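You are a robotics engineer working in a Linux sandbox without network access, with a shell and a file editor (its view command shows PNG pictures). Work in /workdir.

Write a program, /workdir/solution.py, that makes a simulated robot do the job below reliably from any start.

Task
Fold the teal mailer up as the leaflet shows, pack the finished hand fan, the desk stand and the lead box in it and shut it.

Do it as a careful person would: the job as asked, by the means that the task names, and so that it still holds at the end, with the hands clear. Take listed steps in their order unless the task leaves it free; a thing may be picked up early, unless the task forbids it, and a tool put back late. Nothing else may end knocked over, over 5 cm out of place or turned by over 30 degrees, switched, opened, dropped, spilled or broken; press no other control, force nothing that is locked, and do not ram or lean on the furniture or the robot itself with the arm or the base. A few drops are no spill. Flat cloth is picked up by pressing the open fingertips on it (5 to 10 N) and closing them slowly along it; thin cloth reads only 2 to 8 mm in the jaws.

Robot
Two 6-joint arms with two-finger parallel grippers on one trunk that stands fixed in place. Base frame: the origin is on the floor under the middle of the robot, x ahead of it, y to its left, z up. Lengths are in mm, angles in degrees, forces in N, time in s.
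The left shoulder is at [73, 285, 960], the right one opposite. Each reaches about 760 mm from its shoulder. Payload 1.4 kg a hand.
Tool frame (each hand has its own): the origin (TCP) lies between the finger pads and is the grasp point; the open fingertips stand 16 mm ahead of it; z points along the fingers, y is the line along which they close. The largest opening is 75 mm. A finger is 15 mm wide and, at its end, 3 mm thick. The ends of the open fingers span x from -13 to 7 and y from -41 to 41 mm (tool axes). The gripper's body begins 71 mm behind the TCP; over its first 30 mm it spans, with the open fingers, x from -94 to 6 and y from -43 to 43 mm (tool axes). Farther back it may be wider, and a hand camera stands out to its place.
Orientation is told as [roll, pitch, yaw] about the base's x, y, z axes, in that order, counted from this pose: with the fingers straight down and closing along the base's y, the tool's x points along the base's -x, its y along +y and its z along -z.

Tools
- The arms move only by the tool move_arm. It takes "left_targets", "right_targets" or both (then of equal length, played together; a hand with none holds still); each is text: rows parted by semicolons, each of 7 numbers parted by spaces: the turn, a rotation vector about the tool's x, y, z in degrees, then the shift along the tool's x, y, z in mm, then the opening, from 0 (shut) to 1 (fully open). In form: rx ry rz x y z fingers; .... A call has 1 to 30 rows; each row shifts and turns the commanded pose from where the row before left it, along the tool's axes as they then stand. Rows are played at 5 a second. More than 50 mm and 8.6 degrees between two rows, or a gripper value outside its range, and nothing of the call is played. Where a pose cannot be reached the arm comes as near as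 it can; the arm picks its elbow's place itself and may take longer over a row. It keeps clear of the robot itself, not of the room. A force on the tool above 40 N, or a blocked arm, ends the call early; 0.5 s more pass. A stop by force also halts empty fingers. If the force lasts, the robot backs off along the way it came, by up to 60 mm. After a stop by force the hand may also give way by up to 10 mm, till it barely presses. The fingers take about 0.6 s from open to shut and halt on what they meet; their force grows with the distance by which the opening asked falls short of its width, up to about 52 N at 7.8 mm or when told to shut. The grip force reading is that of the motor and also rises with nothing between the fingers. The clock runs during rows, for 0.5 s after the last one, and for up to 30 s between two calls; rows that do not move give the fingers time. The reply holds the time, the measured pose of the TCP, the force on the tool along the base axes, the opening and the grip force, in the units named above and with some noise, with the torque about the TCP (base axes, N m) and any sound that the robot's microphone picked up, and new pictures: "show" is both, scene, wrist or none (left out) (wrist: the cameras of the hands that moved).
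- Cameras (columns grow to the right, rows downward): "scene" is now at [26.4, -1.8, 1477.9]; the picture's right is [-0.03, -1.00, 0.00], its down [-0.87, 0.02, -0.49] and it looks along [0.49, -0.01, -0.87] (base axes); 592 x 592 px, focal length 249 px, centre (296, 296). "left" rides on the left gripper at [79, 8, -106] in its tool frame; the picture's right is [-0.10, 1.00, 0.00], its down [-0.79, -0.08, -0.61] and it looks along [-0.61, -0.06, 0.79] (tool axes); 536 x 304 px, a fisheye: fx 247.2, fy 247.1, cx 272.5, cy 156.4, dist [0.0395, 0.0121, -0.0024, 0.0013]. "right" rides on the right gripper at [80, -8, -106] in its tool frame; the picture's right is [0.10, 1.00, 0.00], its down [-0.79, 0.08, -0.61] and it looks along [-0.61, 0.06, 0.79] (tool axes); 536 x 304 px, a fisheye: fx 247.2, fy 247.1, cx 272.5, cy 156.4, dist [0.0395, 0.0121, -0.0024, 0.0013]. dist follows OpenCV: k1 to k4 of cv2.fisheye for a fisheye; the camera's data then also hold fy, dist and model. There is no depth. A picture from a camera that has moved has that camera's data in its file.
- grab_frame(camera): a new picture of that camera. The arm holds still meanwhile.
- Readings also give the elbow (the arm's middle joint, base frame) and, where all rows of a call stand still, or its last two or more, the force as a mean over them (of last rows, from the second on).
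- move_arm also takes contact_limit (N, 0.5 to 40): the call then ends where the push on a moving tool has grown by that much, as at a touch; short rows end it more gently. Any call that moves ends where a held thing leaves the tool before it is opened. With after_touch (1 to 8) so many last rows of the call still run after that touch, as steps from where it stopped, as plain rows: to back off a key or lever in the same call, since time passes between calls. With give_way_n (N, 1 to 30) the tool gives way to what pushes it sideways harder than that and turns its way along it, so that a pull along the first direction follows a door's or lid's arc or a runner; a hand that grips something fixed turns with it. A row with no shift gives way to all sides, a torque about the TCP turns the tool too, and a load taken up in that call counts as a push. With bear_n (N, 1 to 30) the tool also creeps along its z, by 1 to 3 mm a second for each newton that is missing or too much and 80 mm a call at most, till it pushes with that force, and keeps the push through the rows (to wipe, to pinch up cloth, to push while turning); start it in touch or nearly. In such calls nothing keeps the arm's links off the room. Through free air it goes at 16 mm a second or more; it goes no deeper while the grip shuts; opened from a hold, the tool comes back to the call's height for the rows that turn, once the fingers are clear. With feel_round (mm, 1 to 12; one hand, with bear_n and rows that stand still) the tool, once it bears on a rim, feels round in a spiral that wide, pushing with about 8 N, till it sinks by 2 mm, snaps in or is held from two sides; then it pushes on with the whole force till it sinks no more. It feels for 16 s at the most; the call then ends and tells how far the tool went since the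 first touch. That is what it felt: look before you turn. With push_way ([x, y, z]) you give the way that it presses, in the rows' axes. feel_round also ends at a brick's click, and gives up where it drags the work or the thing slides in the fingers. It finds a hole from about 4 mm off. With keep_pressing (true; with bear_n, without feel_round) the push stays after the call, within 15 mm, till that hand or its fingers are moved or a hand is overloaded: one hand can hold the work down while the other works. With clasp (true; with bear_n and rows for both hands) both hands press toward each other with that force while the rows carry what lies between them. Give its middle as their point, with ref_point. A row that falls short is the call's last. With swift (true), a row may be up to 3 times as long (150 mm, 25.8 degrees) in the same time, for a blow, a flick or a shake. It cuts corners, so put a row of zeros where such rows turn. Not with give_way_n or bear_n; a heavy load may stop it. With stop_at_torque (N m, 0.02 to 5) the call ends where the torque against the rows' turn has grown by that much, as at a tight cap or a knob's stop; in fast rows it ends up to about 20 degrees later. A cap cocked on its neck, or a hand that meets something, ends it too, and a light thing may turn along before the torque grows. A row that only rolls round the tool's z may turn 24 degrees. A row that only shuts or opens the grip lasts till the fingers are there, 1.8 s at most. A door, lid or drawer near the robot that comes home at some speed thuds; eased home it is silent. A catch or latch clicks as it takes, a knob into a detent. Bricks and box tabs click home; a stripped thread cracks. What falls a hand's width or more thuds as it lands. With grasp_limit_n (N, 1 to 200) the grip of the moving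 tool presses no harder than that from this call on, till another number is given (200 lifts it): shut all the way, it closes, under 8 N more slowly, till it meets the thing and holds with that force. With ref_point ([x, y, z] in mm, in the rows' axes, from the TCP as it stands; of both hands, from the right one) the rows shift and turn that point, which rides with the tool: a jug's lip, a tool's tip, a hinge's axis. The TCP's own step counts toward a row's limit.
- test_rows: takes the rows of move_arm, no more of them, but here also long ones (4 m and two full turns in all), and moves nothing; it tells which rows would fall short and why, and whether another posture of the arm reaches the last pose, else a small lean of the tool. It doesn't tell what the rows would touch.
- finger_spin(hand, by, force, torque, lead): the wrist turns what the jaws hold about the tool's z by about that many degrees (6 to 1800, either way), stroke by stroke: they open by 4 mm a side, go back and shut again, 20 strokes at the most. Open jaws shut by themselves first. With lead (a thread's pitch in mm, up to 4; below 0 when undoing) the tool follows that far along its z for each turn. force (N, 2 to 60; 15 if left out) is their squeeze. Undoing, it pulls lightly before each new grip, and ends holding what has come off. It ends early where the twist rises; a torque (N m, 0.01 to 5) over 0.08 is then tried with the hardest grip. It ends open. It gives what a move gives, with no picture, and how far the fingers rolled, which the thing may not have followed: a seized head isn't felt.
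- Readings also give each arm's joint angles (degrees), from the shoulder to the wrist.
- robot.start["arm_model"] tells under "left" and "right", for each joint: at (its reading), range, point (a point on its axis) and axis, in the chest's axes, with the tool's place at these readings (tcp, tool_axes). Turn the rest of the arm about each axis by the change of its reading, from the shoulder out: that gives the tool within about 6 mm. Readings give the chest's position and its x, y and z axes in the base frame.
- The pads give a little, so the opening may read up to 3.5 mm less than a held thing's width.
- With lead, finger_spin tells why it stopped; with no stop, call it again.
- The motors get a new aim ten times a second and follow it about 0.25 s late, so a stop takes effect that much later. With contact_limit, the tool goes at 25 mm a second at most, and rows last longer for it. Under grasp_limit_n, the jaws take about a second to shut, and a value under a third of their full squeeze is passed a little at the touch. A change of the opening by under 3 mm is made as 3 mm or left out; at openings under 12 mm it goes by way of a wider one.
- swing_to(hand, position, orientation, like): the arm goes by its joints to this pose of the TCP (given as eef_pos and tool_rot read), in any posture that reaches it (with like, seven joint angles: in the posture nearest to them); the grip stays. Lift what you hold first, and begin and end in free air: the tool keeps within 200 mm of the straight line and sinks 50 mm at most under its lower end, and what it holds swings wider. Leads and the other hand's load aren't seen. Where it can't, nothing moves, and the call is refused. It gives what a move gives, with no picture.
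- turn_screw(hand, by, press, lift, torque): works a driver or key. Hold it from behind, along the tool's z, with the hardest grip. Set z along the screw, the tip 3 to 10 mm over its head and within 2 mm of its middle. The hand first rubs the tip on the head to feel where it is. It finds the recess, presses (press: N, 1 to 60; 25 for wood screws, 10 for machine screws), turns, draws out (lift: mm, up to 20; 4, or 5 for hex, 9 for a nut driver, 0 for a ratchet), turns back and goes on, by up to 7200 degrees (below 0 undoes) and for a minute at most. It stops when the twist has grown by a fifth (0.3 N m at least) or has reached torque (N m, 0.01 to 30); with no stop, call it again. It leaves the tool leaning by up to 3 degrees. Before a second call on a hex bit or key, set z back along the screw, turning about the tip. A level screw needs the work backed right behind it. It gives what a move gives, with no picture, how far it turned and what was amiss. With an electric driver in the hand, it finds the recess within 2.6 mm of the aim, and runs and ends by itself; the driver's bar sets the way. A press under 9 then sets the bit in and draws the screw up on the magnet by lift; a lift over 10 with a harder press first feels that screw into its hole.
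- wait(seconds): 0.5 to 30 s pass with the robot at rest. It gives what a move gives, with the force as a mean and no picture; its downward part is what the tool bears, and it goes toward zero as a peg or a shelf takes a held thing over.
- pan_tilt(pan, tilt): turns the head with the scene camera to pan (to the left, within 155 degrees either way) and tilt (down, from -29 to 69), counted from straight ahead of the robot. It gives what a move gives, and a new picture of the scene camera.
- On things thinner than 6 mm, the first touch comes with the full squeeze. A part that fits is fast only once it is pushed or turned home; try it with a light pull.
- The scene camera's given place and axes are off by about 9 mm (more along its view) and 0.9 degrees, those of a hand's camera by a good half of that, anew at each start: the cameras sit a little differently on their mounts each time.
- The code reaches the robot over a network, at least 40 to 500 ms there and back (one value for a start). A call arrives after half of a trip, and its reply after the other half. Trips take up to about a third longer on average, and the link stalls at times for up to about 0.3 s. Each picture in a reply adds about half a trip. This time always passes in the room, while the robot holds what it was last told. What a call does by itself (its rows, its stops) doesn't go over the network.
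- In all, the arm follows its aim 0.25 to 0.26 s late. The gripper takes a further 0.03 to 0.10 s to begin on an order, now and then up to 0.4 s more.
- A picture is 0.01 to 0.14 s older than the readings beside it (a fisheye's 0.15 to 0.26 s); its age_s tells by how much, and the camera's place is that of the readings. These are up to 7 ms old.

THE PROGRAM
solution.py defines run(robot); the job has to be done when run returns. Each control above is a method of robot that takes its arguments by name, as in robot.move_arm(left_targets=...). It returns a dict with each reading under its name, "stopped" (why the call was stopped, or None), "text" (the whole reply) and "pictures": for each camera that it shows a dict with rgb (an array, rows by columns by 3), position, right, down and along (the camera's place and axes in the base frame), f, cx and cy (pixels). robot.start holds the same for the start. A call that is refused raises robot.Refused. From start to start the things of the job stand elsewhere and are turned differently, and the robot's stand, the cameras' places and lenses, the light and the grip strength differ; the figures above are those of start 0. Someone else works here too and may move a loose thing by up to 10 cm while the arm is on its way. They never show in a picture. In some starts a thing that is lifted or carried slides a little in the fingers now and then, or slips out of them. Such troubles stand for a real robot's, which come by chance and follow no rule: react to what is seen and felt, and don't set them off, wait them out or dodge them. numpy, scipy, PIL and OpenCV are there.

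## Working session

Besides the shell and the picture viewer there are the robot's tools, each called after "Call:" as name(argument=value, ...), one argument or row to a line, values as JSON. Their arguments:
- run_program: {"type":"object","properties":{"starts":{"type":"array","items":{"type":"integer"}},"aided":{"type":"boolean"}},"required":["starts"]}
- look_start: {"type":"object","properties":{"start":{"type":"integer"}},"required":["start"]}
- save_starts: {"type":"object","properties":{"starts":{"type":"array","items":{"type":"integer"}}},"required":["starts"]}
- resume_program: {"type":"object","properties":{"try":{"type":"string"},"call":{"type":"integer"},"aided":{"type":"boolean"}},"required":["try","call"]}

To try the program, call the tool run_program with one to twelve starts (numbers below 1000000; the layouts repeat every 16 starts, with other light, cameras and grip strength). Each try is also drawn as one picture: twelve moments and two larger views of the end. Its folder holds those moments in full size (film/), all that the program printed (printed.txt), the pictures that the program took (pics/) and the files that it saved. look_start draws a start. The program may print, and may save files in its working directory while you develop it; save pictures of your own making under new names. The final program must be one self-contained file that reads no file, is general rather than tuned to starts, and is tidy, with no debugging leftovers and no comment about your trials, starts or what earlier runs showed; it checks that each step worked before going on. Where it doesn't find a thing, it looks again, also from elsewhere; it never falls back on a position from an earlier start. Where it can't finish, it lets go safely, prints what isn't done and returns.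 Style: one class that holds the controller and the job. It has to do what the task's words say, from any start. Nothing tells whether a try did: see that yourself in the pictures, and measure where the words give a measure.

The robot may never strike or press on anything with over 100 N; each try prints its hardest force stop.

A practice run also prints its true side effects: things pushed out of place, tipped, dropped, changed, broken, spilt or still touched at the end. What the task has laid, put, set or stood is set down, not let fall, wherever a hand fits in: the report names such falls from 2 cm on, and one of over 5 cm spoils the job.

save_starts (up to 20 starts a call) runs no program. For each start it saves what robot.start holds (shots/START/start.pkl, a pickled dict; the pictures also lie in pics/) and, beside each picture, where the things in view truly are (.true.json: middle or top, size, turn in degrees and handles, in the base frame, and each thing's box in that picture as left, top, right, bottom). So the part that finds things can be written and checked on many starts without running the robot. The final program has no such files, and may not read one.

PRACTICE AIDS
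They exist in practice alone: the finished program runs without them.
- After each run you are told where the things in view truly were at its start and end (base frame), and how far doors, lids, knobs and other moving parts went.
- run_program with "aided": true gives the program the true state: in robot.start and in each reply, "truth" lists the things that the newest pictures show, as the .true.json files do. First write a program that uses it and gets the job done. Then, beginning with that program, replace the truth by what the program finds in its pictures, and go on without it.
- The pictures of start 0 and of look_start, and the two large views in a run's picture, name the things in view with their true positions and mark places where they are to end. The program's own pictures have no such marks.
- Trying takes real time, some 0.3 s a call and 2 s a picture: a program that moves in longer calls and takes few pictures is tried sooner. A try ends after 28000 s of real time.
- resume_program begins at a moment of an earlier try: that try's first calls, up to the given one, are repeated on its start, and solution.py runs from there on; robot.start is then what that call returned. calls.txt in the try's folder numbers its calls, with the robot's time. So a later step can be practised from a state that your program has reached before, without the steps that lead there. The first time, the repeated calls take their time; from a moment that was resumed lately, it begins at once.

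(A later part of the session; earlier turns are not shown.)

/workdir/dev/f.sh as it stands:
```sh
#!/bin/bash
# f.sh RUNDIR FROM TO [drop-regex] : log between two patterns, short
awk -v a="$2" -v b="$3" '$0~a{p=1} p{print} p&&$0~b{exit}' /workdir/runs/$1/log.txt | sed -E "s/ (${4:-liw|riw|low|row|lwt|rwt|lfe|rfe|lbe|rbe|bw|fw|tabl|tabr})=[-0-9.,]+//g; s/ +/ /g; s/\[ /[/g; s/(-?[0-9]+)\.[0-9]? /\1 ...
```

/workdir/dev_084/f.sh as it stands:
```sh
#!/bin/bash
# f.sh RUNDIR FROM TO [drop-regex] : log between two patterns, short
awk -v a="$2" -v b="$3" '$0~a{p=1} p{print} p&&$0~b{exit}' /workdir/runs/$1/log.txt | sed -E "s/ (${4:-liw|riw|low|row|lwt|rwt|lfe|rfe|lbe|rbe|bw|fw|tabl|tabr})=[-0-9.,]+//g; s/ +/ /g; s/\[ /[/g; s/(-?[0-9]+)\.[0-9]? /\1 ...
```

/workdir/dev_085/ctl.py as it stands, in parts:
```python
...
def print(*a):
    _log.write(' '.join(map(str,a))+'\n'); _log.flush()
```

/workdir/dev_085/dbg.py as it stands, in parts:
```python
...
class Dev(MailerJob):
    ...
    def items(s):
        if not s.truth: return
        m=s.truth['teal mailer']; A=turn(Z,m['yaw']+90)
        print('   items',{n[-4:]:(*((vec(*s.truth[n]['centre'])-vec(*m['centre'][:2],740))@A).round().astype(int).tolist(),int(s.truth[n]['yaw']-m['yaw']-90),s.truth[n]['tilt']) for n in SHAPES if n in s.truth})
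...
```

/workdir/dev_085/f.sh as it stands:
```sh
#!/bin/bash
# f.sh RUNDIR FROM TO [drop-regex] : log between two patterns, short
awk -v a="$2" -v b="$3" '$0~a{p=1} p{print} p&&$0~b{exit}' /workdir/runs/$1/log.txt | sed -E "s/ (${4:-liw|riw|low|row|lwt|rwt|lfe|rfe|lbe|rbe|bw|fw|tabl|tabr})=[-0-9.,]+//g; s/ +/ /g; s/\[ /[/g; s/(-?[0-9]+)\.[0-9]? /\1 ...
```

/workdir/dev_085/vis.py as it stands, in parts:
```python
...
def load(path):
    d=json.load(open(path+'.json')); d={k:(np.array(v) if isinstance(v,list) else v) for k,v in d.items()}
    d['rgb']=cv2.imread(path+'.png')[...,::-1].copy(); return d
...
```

```bash
cd /workdir; cat dev/g6.py dev/g7.py dev/dbg.py
```

```text
    # ------------------------------------------------------------------ finding

    def classify(self, picture):
        """Tell bare table, teal card and lilac apart by their colours against the table's.

        For the last two, each pixel gets its share of that colour, and whether that share tells anything.
        """
        rgb = cv2.GaussianBlur(picture['rgb'].astype(np.float32), (0, 0), 0.7)
        r, g, b = np.moveaxis(rgb / self.table_colour[picture['name']], -1, 0)
        red, blue = (r - g) / (r + g + 0.1), (b - g) / (b + g + 0.1)
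        table = ((np.abs(red) < 0.04) | (rgb[..., 0] > 245) & (red < 0)) & (np.abs(blue) < 0.045) & (g > 0.3)
        card = (red < -0.22) & (blue < 0.145)
        lilac = (red + blue > 0.15) & (red > -0.06) & (red < 0.09) & (g > 0.2)
        picture['table'] = table
        picture['card'] = np.clip(-red / 0.3 - 0.1, 0, 1), table | card | grown(table, 2) & grown(card, 2)
        rest = table | card
        share = np.clip(np.where(grown(card, 2), 1 + red / 0.3, blue / 0.15 - 0.15), 0, 1)
        picture['lilac'] = np.where(rest, 0, np.where(lilac, 1, share)), rest | lilac | grown(rest, 2) & grown(lilac, 2)

    @staticmethod
    def ground_map(picture, mask, height=0.0):
        return np.nan_to_num(sample(mask.astype(np.float32), project(picture, *picture['view'], GROUND + height * Z))) > 0.5

    @staticmethod
    def covered(picture, solids):
        return paint([project(picture, *picture['view'], solid) for solid in solids], picture['table'].shape) > 0

    def mailer(self):
        return placed(folded(self.angles), self.origin, self.axes())

    def thing(self, name):
        return placed(SHAPES[name], *self.places[name])

    def locate(self, picture=None, **doubts):
        """Fit the mailer's place, and the angles of the creases that are named with their doubts, to a picture.

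        Tells whether the picture bears the fit out.
        """
        def solids(x):
            return placed(folded(dict(zip(names, x[3:]))), vec(*x[:2], TABLE), turn(Z, x[2]))

        def fit(*shift):
            guess = np.r_[np.r_[self.origin[:2], self.yaw] + shift, [self.angles.get(name, 0) for name in names]]
            spread = np.r_[(25, 25, 8) if whole else (6, 2, 1), [doubts.get(name, 2.5) for name in names]]
            return fit_shape(picture, 'card', solids, guess, spread, self.other_teal if whole else None)

        picture = picture or self.shot('scene')
        whole = picture['name'] == 'scene'
        names = list({**{name: 0 for name, angle in self.angles.items() if angle}, **doubts})
        fits = [fit(0, 0, 0)]
        if whole and fits[0][2] > 0.11:
            fits += [fit(*shift) for shift in np.vstack([np.eye(3), -np.eye(3)]) * (70, 70, 25)]
        x, shown, belied = min(fits, key=lambda found: found[2] / (found[1] + 0.1))
        self.origin, self.yaw = vec(*x[:2], TABLE), x[2]
        if whole and self.angles.get('front'):
            self.origin = self.to_base((-3, 0, 0))           # the front wall's shaded foot does not show as teal
        self.angles.update({name: angle for name, angle in zip(names, x[3:]) if name in doubts})
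        self.located(shown, belied, doubts)
        return shown > 0.08 and belied < 0.13

    def survey(self):
        """Map the free part of the table, choose where to fold, and find the three things."""
        picture = self.shot('scene')
        blank = grown(self.covered(picture, self.mailer()), 3)
        self.other_teal = grown((picture['card'][0] > 0.3) & ~blank, 2) & ~blank
        bare = self.ground_map(picture, picture['table'] | blank | grown(picture['lilac'][0] > 0.5, 3))
        _, parts = cv2.connectedComponents(grown(grown(grown(bare, 2), -6), 4).astype(np.uint8))
        row, column = ((self.origin - GROUND[0, 0])[:2] / CELL).astype(int)
        self.free = parts == parts[row, column]
        xs, ys = GROUND[:, 0, 0], GROUND[0, :, 1]
        taken = self.free[np.abs(xs - self.origin[0] - 80) < 100].mean(0) < 0.8
        y = ys[taken & (ys < self.origin[1])].max(initial=-700) + 400
        self.first, y = ('left', -45) if y < -30 else ('right', np.clip(y, 45, 100))
        taken = self.free[:, np.abs(ys - y) < 110].mean(1) < 0.8
        self.far = xs[taken & (xs > self.origin[0])].min(initial=1000)
        self.work = vec(385, y, TABLE)
        self.debug('survey', self.work, self.far)
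        for name in SHAPES:
            if not self.spot(name, picture, self.free):
                self.search(name)
        if self.brightness(picture, STAND) > self.brightness(picture, LEAD_BOX):
            self.places[STAND], self.places[LEAD_BOX] = self.places[LEAD_BOX], self.places[STAND]
            for name in (STAND, LEAD_BOX):
                self.refit(name, picture)

    def brightness(self, picture, name):
        return picture['bright'][self.covered(picture, self.thing(name))].mean()

    def others(self, name):
        return [solid for other in self.places if other != name for solid in self.thing(other)]

    def refit(self, name, picture, *guesses):
        """Fit a thing's place to a picture; tells whether it is there."""
        def pose(x):
            return vec(*x[:2], TABLE), turn(Z, x[2])

        front = self.mailer()[1:2] if self.angles.get('front') else []
        ignore = grown(self.covered(picture, self.others(name) + front), 2 if picture['name'] == 'scene' else 8)
        fits = [fit_shape(picture, 'lilac', lambda x: placed(SHAPES[name], *pose(x)), np.r_[place[:2], to_rotvec(axes)[2]],
                          vec(12, 12, 15), ignore) for place, axes in guesses or [self.places[name]]]
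        x, shown, belied = min(fits, key=lambda fit: fit[2] / (fit[1] + 0.1))
        self.spotted(name, picture, x, shown, belied)
        if shown < 0.3 or belied > 0.45 * shown:
            return False
        self.places[name] = pose(x)
        return True

    def spot(self, name, picture, region):
        """Look for a thing anywhere in a region of the table."""
        lilac = (picture['lilac'][0] > 0.5) & ~grown(self.covered(picture, self.others(name)), 3)
        score, place, yaw = best_match(self.ground_map(picture, lilac, 18) & region, SHAPES[name], range(-180, 180, 10))
        return score > 0.3 and self.refit(name, picture, (place, turn(Z, yaw)), (place, turn(Z, yaw + 180)))

    def search(self, name):
        """Look for a thing with the arms out of the view, and then with the hands' cameras."""
        self.rise(*HANDS)
        self.park(*HANDS)
        region = grown(self.free, 12)
        if self.spot(name, self.shot('scene'), region):
            return
        for hand in (TAKER[name], OTHER[TAKER[name]]):
            for x, y in ((330, 400), (330, 200)):
                self.move(**{hand: [(vec(x, y * SIDE[hand], 1010), DOWN), ()]}, step=45)
                if self.spot(name, self.shot(hand), region):
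                    return
            self.park(hand)
        raise Failed(f'the {name} was not found')

    def rise(self, *hands):
        """Take hands straight up, out of what stands on the table."""
        self.move(**{hand: [(np.maximum(p, (-999, -999, TABLE + 170)), R, None, np.zeros(3))]
                     for hand in hands for p, R in [self.goal[hand]]}, step=35)

    # ------------------------------------------------------------------ the job

    def prepare(self):
        """Calibrate, clear the table where the mailer is to be folded, and slide it there."""
        for hand in HANDS:
            self.swing(hand, vec(240, 430 * SIDE[hand], 960), DOWN)
        if not any(self.calibrate() for _ in range(3)):
            raise Failed('the cameras could not be calibrated on the mailer')
        self.survey()
        self.mark('surveyed')
        self.clear_room()
        self.rise(*HANDS)
        self.park(*HANDS)
        self.locate()
        self.mark('cleared')
        self.place_box(self.flat_place())

    def fold_walls(self):
        self.raise_back_wall(self.first)
        self.mark('back wall')
        self.raise_front_wall(OTHER[self.first])
        self.shift_box(*self.work[:2] - (10, 0))

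    def fold_sides(self):
        first, second = self.first, OTHER[self.first]
        self.fold_ears(first)
        self.dress_back_wall(first)
        self.roll_side_wall(first)
        self.click_side_wall(first)
        self.mark('first side')
        self.hand_over(first)
        self.fold_ears(second)
        self.roll_side_wall(second)
        self.click_side_wall(second)
        self.follow_grip()
        self.leave_side_wall(*HANDS)
        self.angles.update(front=90, back=89, lid=1, flap=1, left_wing=2, right_wing=2)
        if not self.locate():
            raise Failed('the box does not stand as it should')
        self.note_step('sides left', 'left')
        for hand in HANDS:
            self.press_side_wall(hand)

    def pack_things(self):
        for name in (STAND, LEAD_BOX, FAN):
            self.pack(name)

    def shut(self):
        for _ in range(3):
            self.hold_side_wall('right')
            self.shift_box(min(440, self.far - 215), -25)
            self.fold_flap('left')
            self.leave_side_wall('right')
            self.mark('flap')
            self.fold_wings()
            self.mark('wings')
            if self.tuck_wings():
                self.mark('wings in')
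                return self.shut_lid()
        raise Failed('the wings do not go into the box')

    def let_go_of_all(self):
        """Set down what is carried, open both hands and take them away."""
        if self.carried:
            hand = TAKER[self.carried]
            p, R = self.goal[hand]
            self.move(**{hand: [(p * (1, 1, 0) + (TABLE + 20) * Z, R)]}, step=8, contact_limit=6)
            self.carried = None
        self.move(**{hand: [(*self.pose(hand), min(1, self.reading[hand + '_opening'] / 75 + 0.3), np.zeros(3))] * 3
                     for hand in HANDS})
        self.move(**{hand: [(p - 60 * R[:, 2], R)] for hand in HANDS for p, R in [self.goal[hand]]}, step=15)
        self.rise(*HANDS)

    def do_job(self):
        """Go through the steps; where one cannot be done, let go and tell what is left."""
        steps = [('find the mailer and make room for it', self.prepare),
                 ('fold up the back and front walls', self.fold_walls),
                 ('fold in the ears and the side walls', self.fold_sides),
                 ('pack the desk stand, the lead box and the hand fan', self.pack_things),
                 ('tuck in the wings and the flap and shut the lid', self.shut)]
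        try:
            while steps:
                steps[0][1]()
                self.mark(steps[0][1].__name__)
                steps.pop(0)
            print('The mailer is folded, packed and shut.')
        except (Failed, self.robot.Refused) as trouble:
            print(f'Stopped: {trouble}. Not done: ' + '; '.join(what for what, _ in steps) + '.')
            with contextlib.suppress(Failed, self.robot.Refused):
                self.let_go_of_all()
        with contextlib.suppress(Failed, self.robot.Refused):
            self.rise(*HANDS)
            self.park(*HANDS)
import pickle, time, base64
np.set_printoptions(precision=1, suppress=True, linewidth=200)
_log=open('log.txt','w')
def print(*a):
    _log.write(' '.join(map(str,a))+'\n'); _log.flush()
KEEP=None
class Dev(MailerJob):
    ncall=0; tough=1
    def __init__(s,robot,state=None):
        s.truth={}; s.rec=[]; s.snaps={}
        super().__init__(robot); s.note(robot.start)
        if state:
            s.__dict__.update(pickle.loads(base64.b64decode(state)))
    def note(s,r):
        for t in r.get('truth') or []: s.truth[t['name'].replace('teal mailer ','').replace('finished ','')]=dict(t,t=r.get('t'),n=s.ncall+1)
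    def snap(s):
        s.snaps[s.ncall]=pickle.dumps({k:v for k,v in s.__dict__.items() if k not in('robot','reading','rec','snaps')})
    def call(s,control,**a):
        r=super().call(control,**a); s.note(r); s.ncall+=1
        extra=[l for l in r['text'].split('\n') if not l.startswith(('t:','left_','right_','chest','head','left joints','right joints','stops so far'))]
        if r.get('stopped') or (extra and control!='grab_frame'): print('  #',s.ncall,re.sub(r'the commanded pose is now the measured one|.the readings are from after the stop.|approached as far as the arm can: |the force on the tool passed its limit','',' '.join(extra) or r.get('stopped'))[:150])
        s.rec.append(dict(n=s.ncall,control=control,args=a,cmd=dict(s.command),goal=dict(s.goal),push=dict(s.push),heading=dict(s.heading),r={k:v for k,v in r.items() if k!='pictures'},pics={k:{a:b for a,b in v.items() if a!='rgb'} for k,v in r.get('pictures',{}).items()},box=(s.origin,s.yaw)))
        if (r.get('stopped') and 'force' in r['stopped'] or 'out of reach' in r['text']) and not getattr(s,'tough',0): raise RuntimeError('stop')
        return r
    def play(s,aims,**o):
        r=super().play(aims,**o); s.rec[-1]['cmd']=dict(s.command); return r
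    def mark(s,tag):
        s.snap(); print('== MARK',tag,'call',s.ncall,'t',s.reading['t'])
        want={'back wall':{'back wall':72},'fold_walls':{'back wall':70,'front wall':70},'first side':{f'{s.first} inner wall':75,f'{s.first} outer wall':80},
              'fold_sides':{'right inner wall':75,'left inner wall':75,'right outer wall':80,'left outer wall':80},'flap':{'tuck flap':45},'wings':{'left lid wing':40,'right lid wing':40},
              'wings in':{'left lid wing':75,'right lid wing':75,'lid':18}}.get(tag,{})
        for k,v in want.items():
            if s.truth and s.truth[k]['n']>s.ncall-4 and s.truth[k]['now']<v and getattr(s,'strict',1): print(f'BAD {tag}: {k} {s.truth[k]["now"]}')
    def save(s):
        pickle.dump(dict(rec=s.rec,snaps=s.snaps),open('rec.pkl','wb'))
    def ang(s,tag=''):
        t=s.reading['t']; m=s.truth.get('teal mailer')
        if not m: return
        short=lambda n:''.join(w[0] for w in n.split())
        print(f'[{s.ncall}]',tag,'| box',*(int(v) for v in m['centre']),int(m['yaw']+90),m['tilt'],' '.join(f"{short(n)}={v['now']:.0f}" for n,v in sorted(s.truth.items()) if 'now' in v and v['t']==t and abs(v['now'])>=1))
    def rep(s,h,spot=(0,0,16)):
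        p,R=s.pose(h); g,G=s.goal[h]
        return f"{h[0]} {s.where(h,spot)} e={s.axes().T@(p+R@vec(*spot)-g-G@vec(*spot))} r={np.linalg.norm(to_rotvec(R@G.T)):.1f} F={s.axes().T@vec(*s.reading[h+'_wrist_force'])} o={s.reading[h+'_opening']}"
    def note_step(s,tag,hand,spot=(0,0,16),cam=None):
        s.call('grab_frame',camera='scene'); n=s.ncall
        if cam or getattr(s,'wrist',0): s.call('grab_frame',camera=hand)
        s.snap()
        if not s.truth: return print(f"[{s.ncall}] {tag}:",s.rep(hand))
        m=s.truth['teal mailer']; short=lambda n:''.join(w[0] for w in n.split()).replace('llw','lwing').replace('rlw','rwing')
        t=s.reading['t']
        print(f"[{s.ncall} {t:.0f}s] {tag}:",s.rep(hand,vec(*spot)*vec(1,SIDE[hand],1)),'| box',*(int(v) for v in m['centre']),int(m['yaw']+90),m['tilt'],' '.join(f"{short(k)}={v['now']:.0f}" for k,v in sorted(s.truth.items()) if 'now' in v and v.get('n',0)>=n and abs(v['now'])>=2),s.tabs())
    def tabs(s):
        out=''
        for h in HANDS:
            try: a=np.cumsum([s.truth[f'{h} {n}']['now'] for n in ('outer wall','wall top','inner wall')])
            except KeyError: continue
            if a[2]>240: out+=f" tab{h[0]}={113.3+vec(65,6.7,67)@np.cos(np.radians(a)):.1f},{1.5+vec(65,6.7,67)@np.sin(np.radians(a)):.1f}"
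        return out
    def debug(s,*a): print(*a)
    def truebox(s):
        m=s.truth['teal mailer']; s.origin=vec(*m['centre'][:2],TABLE)+getattr(s,'dO',0); s.yaw=m['yaw']+90+getattr(s,'dY',0)
    def located(s,shown,belied,doubts):
        m=s.truth.get('teal mailer')
        if not m: return print('  locate',s.origin[:2],round(s.yaw,1),round(shown,2),round(belied,2),{k:round(s.angles[k]) for k in doubts})
        yaw=m['yaw']+90; o=vec(*m['centre'][:2],TABLE)+turn(Z,yaw)@vec(-64*(1-cosd(m['tilt'])),0,0)
        def tr(k): return m['tilt'] if k=='floor' else s.truth.get({'front':'front wall','back':'back wall','flap':'tuck flap'}.get(k,k.replace('_wing',' lid wing').replace('_',' ')),{}).get('now',0)
        print(f'  locate[{s.ncall}] d=',(s.origin-o-getattr(s,'dO',0))[:2],round(s.yaw-yaw-getattr(s,'dY',0),1),'q',round(shown,2),round(belied,2),' '.join(f"{k}={tr(k):.0f}{s.angles[k]-tr(k):+.0f}" for k in doubts))
    def spotted(s,name,pic,x,shown,belied):
        t=s.truth.get(name)
        if not t: return print('  spot',name,pic['name'],x,round(shown,2),round(belied,2))
        per=360 if name==FAN else 180
        print(f'  spot[{s.ncall}]',name,pic['name'],x,'d=',x[:2]-t['centre'][:2]-getattr(s,'dO',vec(0,0))[:2],round((x[2]-t['yaw']+per/2)%per-per/2,1),'q',round(shown,2),round(belied,2))
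    def seated(s,name,x,shown,belied,solids,pose):
        t=s.truth.get(name); v=np.vstack(solids(x)); v0=np.vstack(solids(x*0))
        ax=pose[1]@(turn(Y,x[2])@s.seat[1]).T; c=pose[0]-ax@(s.seat[0]+(x[0],0,x[1]))+ax@vec(0,0,{FAN:22,STAND:13,LEAD_BOX:11}[name])
        print(f'  seat[{s.ncall}]',name,x,'q',round(shown,2),round(belied,2),*(('d=',(c-vec(*t['centre'])-getattr(s,'dO',0))@ax,'tilt',t['tilt']) if t else ()))
    def survey(s):
        if s.truth: s.tie()
        super().survey()
    def items(s):
        if not s.truth: return
        m=s.truth['teal mailer']; A=turn(Z,m['yaw']+90)
        print('   items',{n[-4:]:(*((vec(*s.truth[n]['centre'])-vec(*m['centre'][:2],740))@A).round().astype(int).tolist(),int(s.truth[n]['yaw']-m['yaw']-90),s.truth[n]['tilt']) for n in SHAPES if n in s.truth})
    def two(s,tag,cam=None):
        s.note_step(tag,'left',(0,37.5*s.opening['left']+1,16),cam); print('       ',s.rep('right',(0,-37.5*s.opening['right']-1,16)))
    def tie(s):
        m=s.truth['teal mailer']; s.dO=s.origin-vec(*m['centre'][:2],TABLE); s.dY=s.yaw-m['yaw']-90; print('tie',s.dO,s.dY)
def run(robot):
    s=Dev(robot,globals().get('STATE') if robot.start['t']>1 else None)
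    try: exp(s)
    except Exception:
        import traceback,sys; e=sys.exc_info(); print('EXC',repr(e[1]),[f'{f.name}:{f.lineno}' for f in traceback.extract_tb(e[2])])
    s.mark('end'); s.save()
```

```bash
cd /workdir; ls shots/2 shots/2/pics; python3 -c "
import json
for s in (0,2,6,14):
    d=json.load(open(f'shots/{s}/pics/000_scene.true.json'))
    for t in (d if isinstance(d,list) else d.get('things',d)):
        if 'mailer ' not in t['name']: print(s,{k:v for k,v in t.items() if k!='box'})
"; cat dev/sim.py | head -80
```

```text
shots/2:
pics
start.pkl

shots/2/pics:
000_left.json
000_left.png
000_left.true.json
000_right.json
000_right.png
000_right.true.json
000_scene.json
000_scene.png
000_scene.true.json
0 {'name': 'teal mailer', 'centre': [402.0, -107.0, 741.0], 'size': [226.0, 128.0, 3.0], 'yaw': -88.0, 'tilt': 0, 'foot_top_z': [740.0, 743.0]}
0 {'name': 'finished hand fan', 'centre': [641.0, 224.0, 762.0], 'size': [175.0, 70.0, 44.0], 'yaw': 95.0, 'tilt': 0, 'foot_top_z': [740.0, 784.0]}
0 {'name': 'desk stand', 'centre': [478.0, -407.0, 753.0], 'size': [68.0, 38.0, 26.0], 'yaw': -51.0, 'tilt': 0, 'foot_top_z': [740.0, 766.0]}
0 {'name': 'lead box', 'centre': [575.0, -397.0, 751.0], 'size': [75.0, 36.0, 22.0], 'yaw': 175.0, 'tilt': 0, 'foot_top_z': [740.0, 762.0]}
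0 {'name': 'folded orange t-shirt', 'centre': [510.0, -624.0, 769.0], 'size': [286.0, 372.0, 20.0], 'yaw': -89.0, 'tilt': 0, 'foot_top_z': [760.0, 779.0]}
0 {'name': 'folded orange t-shirt', 'centre': [516.0, -632.0, 749.0], 'size': [286.0, 372.0, 20.0], 'yaw': -91.0, 'tilt': 0, 'foot_top_z': [736.0, 762.0]}
2 {'name': 'teal mailer', 'centre': [329.0, -9.0, 741.0], 'size': [226.0, 128.0, 3.0], 'yaw': -69.0, 'tilt': 0, 'foot_top_z': [740.0, 743.0]}
2 {'name': 'finished hand fan', 'centre': [342.0, 334.0, 762.0], 'size': [175.0, 70.0, 44.0], 'yaw': -59.0, 'tilt': 0, 'foot_top_z': [740.0, 784.0]}
2 {'name': 'desk stand', 'centre': [599.0, -308.0, 753.0], 'size': [68.0, 38.0, 26.0], 'yaw': -109.0, 'tilt': 0, 'foot_top_z': [740.0, 766.0]}
2 {'name': 'lead box', 'centre': [393.0, -351.0, 751.0], 'size': [75.0, 36.0, 22.0], 'yaw': -92.0, 'tilt': 0, 'foot_top_z': [740.0, 762.0]}
6 {'name': 'teal mailer', 'centre': [269.0, -25.0, 741.0], 'size': [226.0, 128.0, 3.0], 'yaw': -90.0, 'tilt': 0, 'foot_top_z': [740.0, 743.0]}
6 {'name': 'finished hand fan', 'centre': [524.0, 239.0, 762.0], 'size': [175.0, 70.0, 44.0], 'yaw': -140.0, 'tilt': 0, 'foot_top_z': [740.0, 784.0]}
6 {'name': 'desk stand', 'centre': [234.0, -331.0, 753.0], 'size': [68.0, 38.0, 26.0], 'yaw': -5.0, 'tilt': 0, 'foot_top_z': [740.0, 766.0]}
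6 {'name': 'lead box', 'centre': [334.0, -342.0, 751.0], 'size': [75.0, 36.0, 22.0], 'yaw': 40.0, 'tilt': 0, 'foot_top_z': [740.0, 762.0]}
14 {'name': 'teal mailer', 'centre': [298.0, -44.0, 741.0], 'size': [226.0, 128.0, 3.0], 'yaw': -62.0, 'tilt': 0, 'foot_top_z': [740.0, 743.0]}
14 {'name': 'finished hand fan', 'centre': [479.0, 287.0, 762.0], 'size': [175.0, 70.0, 44.0], 'yaw': 12.0, 'tilt': 0, 'foot_top_z': [740.0, 784.0]}
14 {'name': 'desk stand', 'centre': [414.0, -341.0, 753.0], 'size': [68.0, 38.0, 26.0], 'yaw': 155.0, 'tilt': 0, 'foot_top_z': [740.0, 766.0]}
14 {'name': 'lead box', 'centre': [528.0, -286.0, 751.0], 'size': [75.0, 36.0, 22.0], 'yaw': 22.0, 'tilt': 0, 'foot_top_z': [740.0, 762.0]}
14 {'name': 'folded orange t-shirt', 'centre': [360.0, -574.0, 769.0], 'size': [286.0, 372.0, 20.0], 'yaw': -89.0, 'tilt': 0, 'foot_top_z': [760.0, 779.0]}
14 {'name': 'folded orange t-shirt', 'centre': [366.0, -582.0, 749.0], 'size': [286.0, 372.0, 20.0], 'yaw': -91.0, 'tilt': 0, 'foot_top_z': [736.0, 762.0]}
import sys,glob,json,pickle
exec(''.join(open(f).read() for f in sorted(glob.glob('/workdir/dev/g[0-8].py'))))
from scipy.spatial import ConvexHull,cKDTree
np.set_printoptions(precision=1,suppress=True,linewidth=200)
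def boxv(x,y,z): return np.array([[a,b,c] for a in x for b in y for c in z],float)
def cyl(a,b,r,n=12):
    a=vec(*a);b=vec(*b);d=unit(b-a);u=unit(np.cross(d,[.3,.5,.8]));v=np.cross(d,u)
    return np.array([e+r*(u*np.cos(t)+v*np.sin(t)) for e in(a,b) for t in np.arange(n)*2*np.pi/n])
def frames(hand,q):
    s=SIDE[hand]
    pts=np.array([[60,0,960],[80,0,960],[80,0,1224],[325,0,1284],[399,0,1284],[399,0,1284]],float)+300*s*Y
    axes=np.array([-s*Z,Y,Y,Y,s*Z,-s*X]);T=from_rotvec(axes*(q-vec(0,0,90,0,90,0))[:,None]);R=np.eye(3);p=np.zeros(3);out=[]
    for i in range(6):
        p,R=R@(pts[i]-T[i]@pts[i])+p,R@T[i]; out.append((p+R@(300*s*Y),R))
    return out
def handparts(hand,g):
    o=37.5*g; P={}
    for sg,n in ((1,'f+'),(-1,'f-')):
        a=np.array([[7,0,16],[-7,0,16],[7,3,16],[-7,3,16],[8,0,-18],[8,12,-18],[-35,0,-22],[-35,11,-22],[10,0,-52],[10,24,-52],[-50,0,-52],[-50,24,-52]],float)
        b=np.array([[-35,0,-22],[-35,11,-22],[-58,0,-38],[-58,22,-38],[-95,0,-50],[-95,34,-50],[-95,0,-66],[-95,34,-66],[10,0,-52],[10,24,-52],[10,0,-62],[10,24,-62]],float)
        for v,m in ((a,n),(b,n+'root')): P[m]=(v+[0,o,0])*[1,sg,1]
    P['plate']=boxv((-94,6),(-43,43),(-85,-62)); P['block']=boxv((-94,-70),(-15,15),(-106,-85))
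    P['motor']=cyl((-44,0,-85),(-44,0,-195),29)
    y=8*SIDE[hand]; P['rod']=boxv((-20,85),(y-5,y+5),(-125,-115))
    P['cam']=(boxv((-14,14),(-14,14),(-22,2))@turn(Y,-37.5).T)+[79,y,-106]
    return P
def parts(hand,p,R,g):
    P={k:v@R.T+p for k,v in handparts(hand,g).items()}
    q=inverse(hand,p,R)
    if q is None: return P
    F=frames(hand,q); tr=lambda v,i:v@F[i][1].T+F[i][0]
    P['m5']=tr(cyl((399,0,1284+33),(399,0,1284+88),30),3)
    P['l4']=tr(np.vstack([cyl((325,-33,1284),(325,33,1284),32),boxv((360,375),(-25,25),(1284,1284+70))]),3)
    P['fore']=tr(np.vstack([boxv((130,),(-33,33),(1248,1320)),boxv((300,),(-27,27),(1258,1312))]),2)
    P['elbow']=tr(np.vstack([cyl((80,-45,1224),(80,45,1224),42),boxv((100,140),(-40,40),(1250,1325))]),2)
    P['upper']=tr(boxv((50,110),(-33,33),(990,1200)),1)
    return P
def surface(v,d=5):
    H=ConvexHull(v);out=[]
    for t in v[H.simplices]:
        n=int(max(np.linalg.norm(t-np.roll(t,1,0),axis=1))/d)+1
        i,j=np.meshgrid(np.arange(n+1),np.arange(n+1));m=i+j<=n
        out.append(t[0]+np.outer(i[m]/n,t[1]-t[0])+np.outer(j[m]/n,t[2]-t[0]))
    P=np.vstack(out); return P[np.unique(np.round(P/(d*.7)).astype(int),axis=0,return_index=True)[1]]
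def gjk(A,B):
    "distance between convex vertex sets (0 when they overlap)"
    from scipy.optimize import nnls
    D=(A[:,None]-B[None]).reshape(-1,3); w,_=nnls(np.vstack([D.T,np.full(len(D),1e4)]),np.r_[0,0,0,1e4]); return np.linalg.norm(w@D)
def gap(P,Q,skip=()):
    best=(1e9,'','')
    c=[(np.linalg.norm(a.mean(0)-b.mean(0))-np.linalg.norm(a-a.mean(0),axis=1).max()-np.linalg.norm(b-b.mean(0),axis=1).max(),k,l) for k,a in P.items() for l,b in Q.items() if k not in skip and l not in skip and (k,l) not in skip]
    for lb,k,l in sorted(c):
        if lb>best[0]: break
        best=min(best,(round(float(gjk(P[k],Q[l])),1),k,l))
    return best
WING=[(133,101.7),(137.5,116),(147,131),(165,147.5),(185,158),(228,158),(249,101.7)]
def panels(a):
    "a: dict of hinge angles (fw bw lid tf, l/r + fe be ow wt iw lw) -> convex slabs in the box frame"
    out={}
    def hinge(T,pt,ax,name):
        R=turn(ax,a.get(name,0)); pt=vec(*pt,1.5); return (T[0]+T[1]@(pt-R@pt),T[1]@R)
    def put(n,T,poly): out[n]=np.array([[x,y,z] for z in(0,3) for x,y in poly],float)@T[1].T+T[0]
    I=(np.zeros(3),np.eye(3)); rc=lambda x0,x1,w:[(x0,-w),(x1,-w),(x1,w),(x0,w)]
    put('base',I,rc(-64,64,113.3)); fw=hinge(I,(-64,0),Y,'fw');put('fw',fw,rc(-128.3,-64,109.8))
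    bw=hinge(I,(64,0),-Y,'bw');put('bw',bw,rc(64,129,109.8)); lid=hinge(bw,(129,0),-Y,'lid');put('lid',lid,rc(129,253.7,101.7))
    put('tf',hinge(lid,(253.7,0),-Y,'tf'),[(253.7,-98),(297,-98),(308,-93),(312,-83),(312,83),(308,93),(297,98),(253.7,98)])
    for s,n in((1,'l'),(-1,'r')):
        m=lambda P,sx=1:[(x*sx,y*s) for x,y in P]; ear=[(67,109.8),(125.8,109.8),(125.8,144),(112,170),(70,170),(67,167)]
        put(n+'fe',hinge(fw,(0,s*109.8),s*X,n+'fe'),m(ear,-1)); put(n+'be',hinge(bw,(0,s*109.8),s*X,n+'be'),m(ear))
        ow=hinge(I,(0,s*113.3),s*X,n+'ow');put(n+'ow',ow,m([(-65.5,113.3),(65.5,113.3),(65.5,178.3),(-65.5,178.3)]))
        wt=hinge(ow,(0,s*178.3),s*X,n+'wt');put(n+'wt',wt,m([(-61.5,178.3),(61.5,178.3),(61.5,185),(-61.5,185)]))
        put(n+'iw',hinge(wt,(0,s*185),s*X,n+'iw'),m([(-61.5,185),(61.5,185),(59,249),(-59,249)]))
        put(n+'lw',hinge(lid,(0,s*101.7),s*X,n+'lw'),m(WING))
    return out
def draw(groups,eye,target,size=440,scale=0.9):
    d=unit(vec(*target)-vec(*eye)); r=unit(np.cross(d,Z if abs(d[2])<.99 else X)); dn=np.cross(d,r); A=np.column_stack([r,dn,d])
    im=np.full((size,size,3),235,np.uint8); zb=np.full((size,size),1e9); yy,xx=np.mgrid[:size,:size]
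    for P,col in groups:
        for k,v in P.items():
            c=(v-vec(*target))@A*scale+[size/2,size/2,0]; H=ConvexHull(c); m=np.zeros((size,size),np.uint8)
```

```bash
cd /workdir; grep -l "other arm" runs/08[345]*/log.txt; grep -h "other arm" runs/08[345]*/log.txt | cut -c1-170 | head -20; grep -h "^survey" runs/085*/log.txt; W=170 dev/f.sh runs/085_start4 "MARK wings in" "MARK shut" | head -50
```

```text
runs/084_start10/log.txt
runs/084_start11/log.txt
runs/084_start9/log.txt
runs/085_start4/log.txt
  # 544 left hand out of reach, row 8 (row 8: the arm would meet the other arm; short by 6.0 mm and 1.0 degrees)
  # 545 left hand out of reach, row 1 (row 1: the arm would meet the other arm; short by 20.0 mm and 2.0 degrees)
  # 549 left hand out of reach, row 1 (row 1: the arm would meet the other arm; short by 6.0 mm and 1.0 degrees)
  # 578 left hand out of reach, row 1 (row 1: the arm would meet the other arm; short by 17.0 mm and 5.0 degrees)
  # 496 left hand out of reach, row 8 (row 8: the arm would meet the other arm; short by 5.0 mm and 0.0 degrees)
  # 497 left hand out of reach, row 1 (row 1: the arm would meet the other arm; short by 14.0 mm and 2.0 degrees)
  # 511 left hand out of reach, row 1 (row 1: the arm would meet the other arm; short by 9.0 mm and 2.0 degrees)
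  # 513 left hand out of reach, row 1 (row 1: the arm would meet the other arm; short by 2.0 mm and 3.0 degrees)
  # 514 left hand out of reach, row 1 (row 1: the arm would meet the other arm; short by 5.0 mm and 5.0 degrees)
  # 515 left hand out of reach, row 1 (row 1: the arm would meet the other arm; short by 9.0 mm and 6.0 degrees)
  # 527 left hand out of reach, row 8 (row 8: the arm would meet the other arm; short by 3.0 mm and 0.0 degrees)
  # 528 left hand out of reach, row 1 (row 1: the arm would meet the other arm; short by 13.0 mm and 1.0 degrees)
  # 514 left hand out of reach, row 7 (row 7: the arm would meet the other arm; short by 7.0 mm and 1.0 degrees)
  # 515 left hand out of reach, row 1 (row 1: the arm would meet the other arm; short by 16.0 mm and 2.0 degrees)
  # 516 left hand out of reach, row 1 (row 1: the arm would meet the other arm; short by 22.0 mm and 3.0 degrees)
  # 518 left hand out of reach, row 1 (row 1: the arm would meet the other arm; short by 7.0 mm and 1.0 degrees)
survey [385. -45. 740.] 812.0
survey [385. 100. 740.] 708.0
survey [385. -45. 740.] 660.0
survey [385. -45. 740.] 708.0
survey [385.  45. 740.] 712.0
survey [385.  45. 740.] 764.0
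survey [385. -45. 740.] 656.0
survey [385.  56. 740.] 704.0awk: fatal: cannot open file `/workdir/runs/runs/085_start4/log.txt' for reading: No such file or directory
```

```bash
cd /workdir; W=190 dev/f.sh 085_start4 "MARK wings in" "MARK shut" | head -40; W=190 dev/f.sh 084_start10 "MARK wings in" "MARK end" | head -40
```

```text
== MARK wings in call 505 t 745.1
 locate[509] d= [0 -1] -0 q 0.64 0.05 
 locate[509] d= [1 -1] -0 q 0.81 0.04 lid=32-4 flap=66+1
[510 749s] side view: l [-5 216 111] e=[2 1 -3] F=[0 0 0] o=75 | box 414 -16 4 0 lwing=86 l=32 rwing=86 tf=66 
[513 758s] A: l [-36 -0 150] e=[-2 -0 -3] F=[0 -0 2] o=53 | box 413 -16 4 0 lwing=88 l=42 rwing=88 tf=66 
 # 514 left hand out of reach, row 7 (row 7: the arm would meet the other arm; short by 7 mm and 1 degrees)
 # 515 left hand out of reach, row 1 (row 1: the arm would meet the other arm; short by 16 mm and 2 degrees)
 # 516 left hand out of reach, row 1 (row 1: the arm would meet the other arm; short by 22 mm and 3 degrees)
 # 518 left hand out of reach, row 1 (row 1: the arm would meet the other arm; short by 7 mm and 1 degrees)
[519 764s] 47 [117 48] [76 -5 37] [0 0 0 -0 1 0 ]: l [-43 1 112] e=[0 -0 -0] F=[-4 1 3] o=51 | box 419 -13 2 0 lwing=88 l=55 rwing=88 tf=110 
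[523 767s] 53 [113 52] [77 -5 37] [-0 -0 0 -2 2 0 ]: l [-42 2 102] e=[-0 2 1] F=[-5 -0 1] o=51 | box 423 -13 1 0 lwing=88 l=59 rwing=88 tf=119 
[528 771s] 60 [102 56] [71 -6 38 ] [1 -0 -0 -0 -2 0 ]: l [-34 -4 92] e=[10 -4 3] F=[-2 3 1] o=51 | box 422 -14 1 0 lwing=88 l=54 rwing=88 tf=130 
[533 775s] 66 [105 62] [71 -7 38] [1 0 0 2 -4 1 ]: l [-38 -6 82] e=[8 -6 4] F=[-1 0 5 ] o=51 | box 420 -15 2 0 lwing=88 l=62 rwing=88 tf=127 
[535 776s] 72 [110 72] [72 -7 38] [1 0 0 2 -4 1 ]: l [-45 -2 65] e=[1 -2 0] F=[1 -1 2] o=51 | box 420 -15 2 0 lwing=89 l=70 rwing=89 tf=127 
[537 778s] turned: l [11 -3 95] e=[14 -3 9] F=[-1 2 4] o=69 | box 418 -15 1 0 lwing=88 l=64 rwing=88 tf=104 
[540 786s] pressed: l [2 0 69] e=[8 0 0] F=[-0 -0 13] o=74 | box 418 -15 1 0 lwing=89 l=91 rwing=89 tf=89 
[543 792s] off: l [-21 129 211] e=[0 -0 1] F=[1 -1 1] o=53 | box 417 -15 1 0 lwing=89 l=91 rwing=89 tf=89 
 locate[547] d= [1 -1] 0 q 0.16 0.05 
 locate[547] d= [0 -2] 0 q 0.49 0.02 lid=91+0 flap=89+1
[548 795s] side view: l [-20 213 114 ] e=[0 -0 -1 ] F=[-0 -0 0] o=74 | box 417 -15 1 0 l=91 rwing=89 tf=89 
== MARK shut call 548 t 795.4
== MARK wings in call 536 t 770.8
 locate[539] d= [0 -1] -0 q 0.64 0.04 
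 locate[539] d= [3 -3] 0 q 0.82 0.04 lid=30-1 flap=66-7
[540 773s] side view: l [-9 218 112] e=[0 1 -2] F=[0 0 1] o=75 | box 415 35 3 0 lwing=86 l=30 rwing=86 tf=66 
[543 782s] A: l [-34 3 151] e=[-0 3 -2] F=[-0 0 1] o=54 | box 415 35 3 0 lwing=88 l=41 rwing=88 tf=68 
 # 544 left hand out of reach, row 8 (row 8: the arm would meet the other arm; short by 6 mm and 1 degrees)
 # 545 left hand out of reach, row 1 (row 1: the arm would meet the other arm; short by 20 mm and 2 degrees)
 # 549 left hand out of reach, row 1 (row 1: the arm would meet the other arm; short by 6 mm and 1 degrees)
[550 788s] 47 [113 49] [73 -4 34] [0 -0 -0 -2 1 -0]: l [-40 2 108] e=[-0 -0 0] F=[-6 2 1] o=51 | box 417 36 2 0 lwing=88 l=55 rwing=88 tf=121 
[555 792s] 53 [105 49] [73 -4 34] [1 -1 -0 -0 -0 0]: l [-32 -2 105] e=[9 -2 4] F=[-2 2 0] o=51 | box 418 36 2 0 lwing=88 l=50 rwing=88 tf=123 
[560 795s] 60 [106 55] [72 -4 34] [1 0 -0 0 -3 0]: l [-37 -3 96] e=[7 -3 6] F=[-0 1 6] o=51 | box 418 36 2 0 lwing=88 l=55 rwing=88 tf=123 
[562 796s] 66 [113 65] [72 -4 34] [1 0 -0 0 -3 0]: l [-48 0 78] e=[-1 0 1 ] F=[-0 -0 4] o=51 | box 418 36 2 0 lwing=88 l=66 rwing=88 tf=122 
[564 798s] 72 [112 71] [73 -4 34] [1 0 -0 0 -3 0]: l [-47 -0 66] e=[-0 -0 1] F=[-1 1 3] o=51 | box 418 36 2 0 lwing=89 l=71 rwing=89 tf=123 
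[566 800s] turned: l [13 -1 94] e=[16 -1 8 ] F=[-0 1 4] o=72 | box 418 35 2 0 lwing=88 l=66 rwing=88 tf=104 
[569 807s] pressed: l [5 1 69 ] e=[11 1 0] F=[-0 0 10] o=74 | box 418 35 2 0 lwing=89 l=91 rwing=89 tf=89 
[572 813s] off: l [-13 128 211] e=[3 -1 1] F=[2 -1 0] o=54 | box 417 35 2 0 lwing=89 l=91 rwing=89 tf=89 
 locate[575] d= [0 -0] -0 q 0.19 0.03 
 locate[575] d= [0 -1] -0 q 0.49 0.02 lid=91-3 flap=89+1
[576 815s] side view: l [-19 215 114] e=[-1 2 -0] F=[-0 1 0] o=75 | box 417 35 2 0 l=91 rwing=89 tf=89 
== MARK shut call 576 t 814.6
The mailer is folded, packed and shut.
[580 824s] end: l [-169 400 205] e=[-4 -1 1] F=[-2 -2 -1] o=75 | box 417 35 2 0 rwing=89 
 items {' fan': (-21, 1, 25, -90, 0), 'tand': (40, 56, 16, -88, 0), ' box': (40, -45, 14, 92, 0)}
== MARK end call 580 t 824.4
```

```bash
cd /workdir; python3 -c "
import pickle
r=pickle.load(open('runs/085_start4/rec.pkl','rb'))['rec']
import collections
print(collections.Counter((x['control'],bool(x['r'].get('truth')),tuple(x['pics'])) for x in r))
"; cat dev/res.sh dev/f.sh; grep -n "note_step\|self.two\|self.items\|self.mark\|self.debug\|self.located\|self.spotted\|self.seated" dev/g*.py | wc -l; W=200 dev/f.sh 085_start15 "MARK surveyed" "MARK cleared" | head -40
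```

```text
Counter({('move_arm', True, ()): 298, ('grab_frame', True, ('scene',)): 136, ('wait', True, ()): 57, ('grab_frame', True, ('right',)): 32, ('grab_frame', True, ('left',)): 26, ('swing_to', True, ()): 2, ('pan_tilt', True, ('scene',)): 1})
#!/bin/bash
# res.sh NNN : outcome of each start
for d in /workdir/runs/$1_start*; do echo "== ${d##*/}"; grep -E "BAD|EXC|Stopped|mailer is" $d/log.txt | cut -c1-110; grep -E "\] end:" $d/log.txt | sed -E 's/.*\| box/box/; s/ (low|row|liw|riw|lwt|rwt|lfe|rfe|lbe|rbe)=[-0-9]+//g' | cut -c1-150; done
#!/bin/bash
# f.sh RUNDIR FROM TO [drop-regex] : log between two patterns, short
awk -v a="$2" -v b="$3" '$0~a{p=1} p{print} p&&$0~b{exit}' /workdir/runs/$1/log.txt | sed -E "s/ (${4:-liw|riw|low|row|lwt|rwt|lfe|rfe|lbe|rbe|bw|fw|tabl|tabr})=[-0-9.,]+//g; s/ +/ /g; s/\[ /[/g; s/(-?[0-9]+)\.[0-9]? /\1 /g; s/(-?[0-9]+)\.[0-9]? ?\]/\1]/g; s/ r=[0-9.]+//; s/ 74[0-2] / /" | cut -c1-${W:-170}
72
== MARK surveyed call 61 t 91.7
aside hand fan (0, -5, 0) [524 269 ] [524 320 740] -90
 spot[64] hand fan left [523 266 -38] d= [1 0] 0 q 0.75 0.04
 spot[67] hand fan left [522 265 -39] d= [1 -0] -0 q 0.66 0.05
[72 112s] shut: l [161 337 9] e=[1 0 2] F=[5 -0 -0] o=41 | box 362 -72 0 0 
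 seat[76] hand fan [3 1 -0] q 0.61 0.03 d= [-1 0 0] tilt 1
 spot[81] hand fan left [523 319 -88] d= [2 0] 0 q 0.71 0.02
[82 125s] aside: l [156 393 85] e=[-2 1 -2] F=[-0 -0 -1] o=74 | box 362 -72 0 0 
aside desk stand (1, 0, 0) [257 -363 ] [592 -404 740] -75
 spot[85] desk stand right [257 -360 176] d= [-0 -0] 0 q 0.95 0.05
 spot[88] desk stand right [257 -359 176] d= [-1 0] 0 q 0.98 0.04
[93 141s] shut: r [-103 -293 8] e=[0 -3 1] F=[1 -0 -1] o=42 | box 362 -72 0 0 
 seat[97] desk stand [4 1 -0] q 0.48 0.02 d= [2 0 -0 ] tilt 1
 spot[102] desk stand right [597 -405 -74] d= [6 -3] -0 q 0.85 0.03
[103 156s] aside: r [229 -332 80] e=[-3 2 -8 ] F=[-2 1 -0] o=75 | box 362 -72 0 0 
 locate[106] d= [1 0] -0 q 0.95 0.03 
== MARK cleared call 106 t 162.4
```

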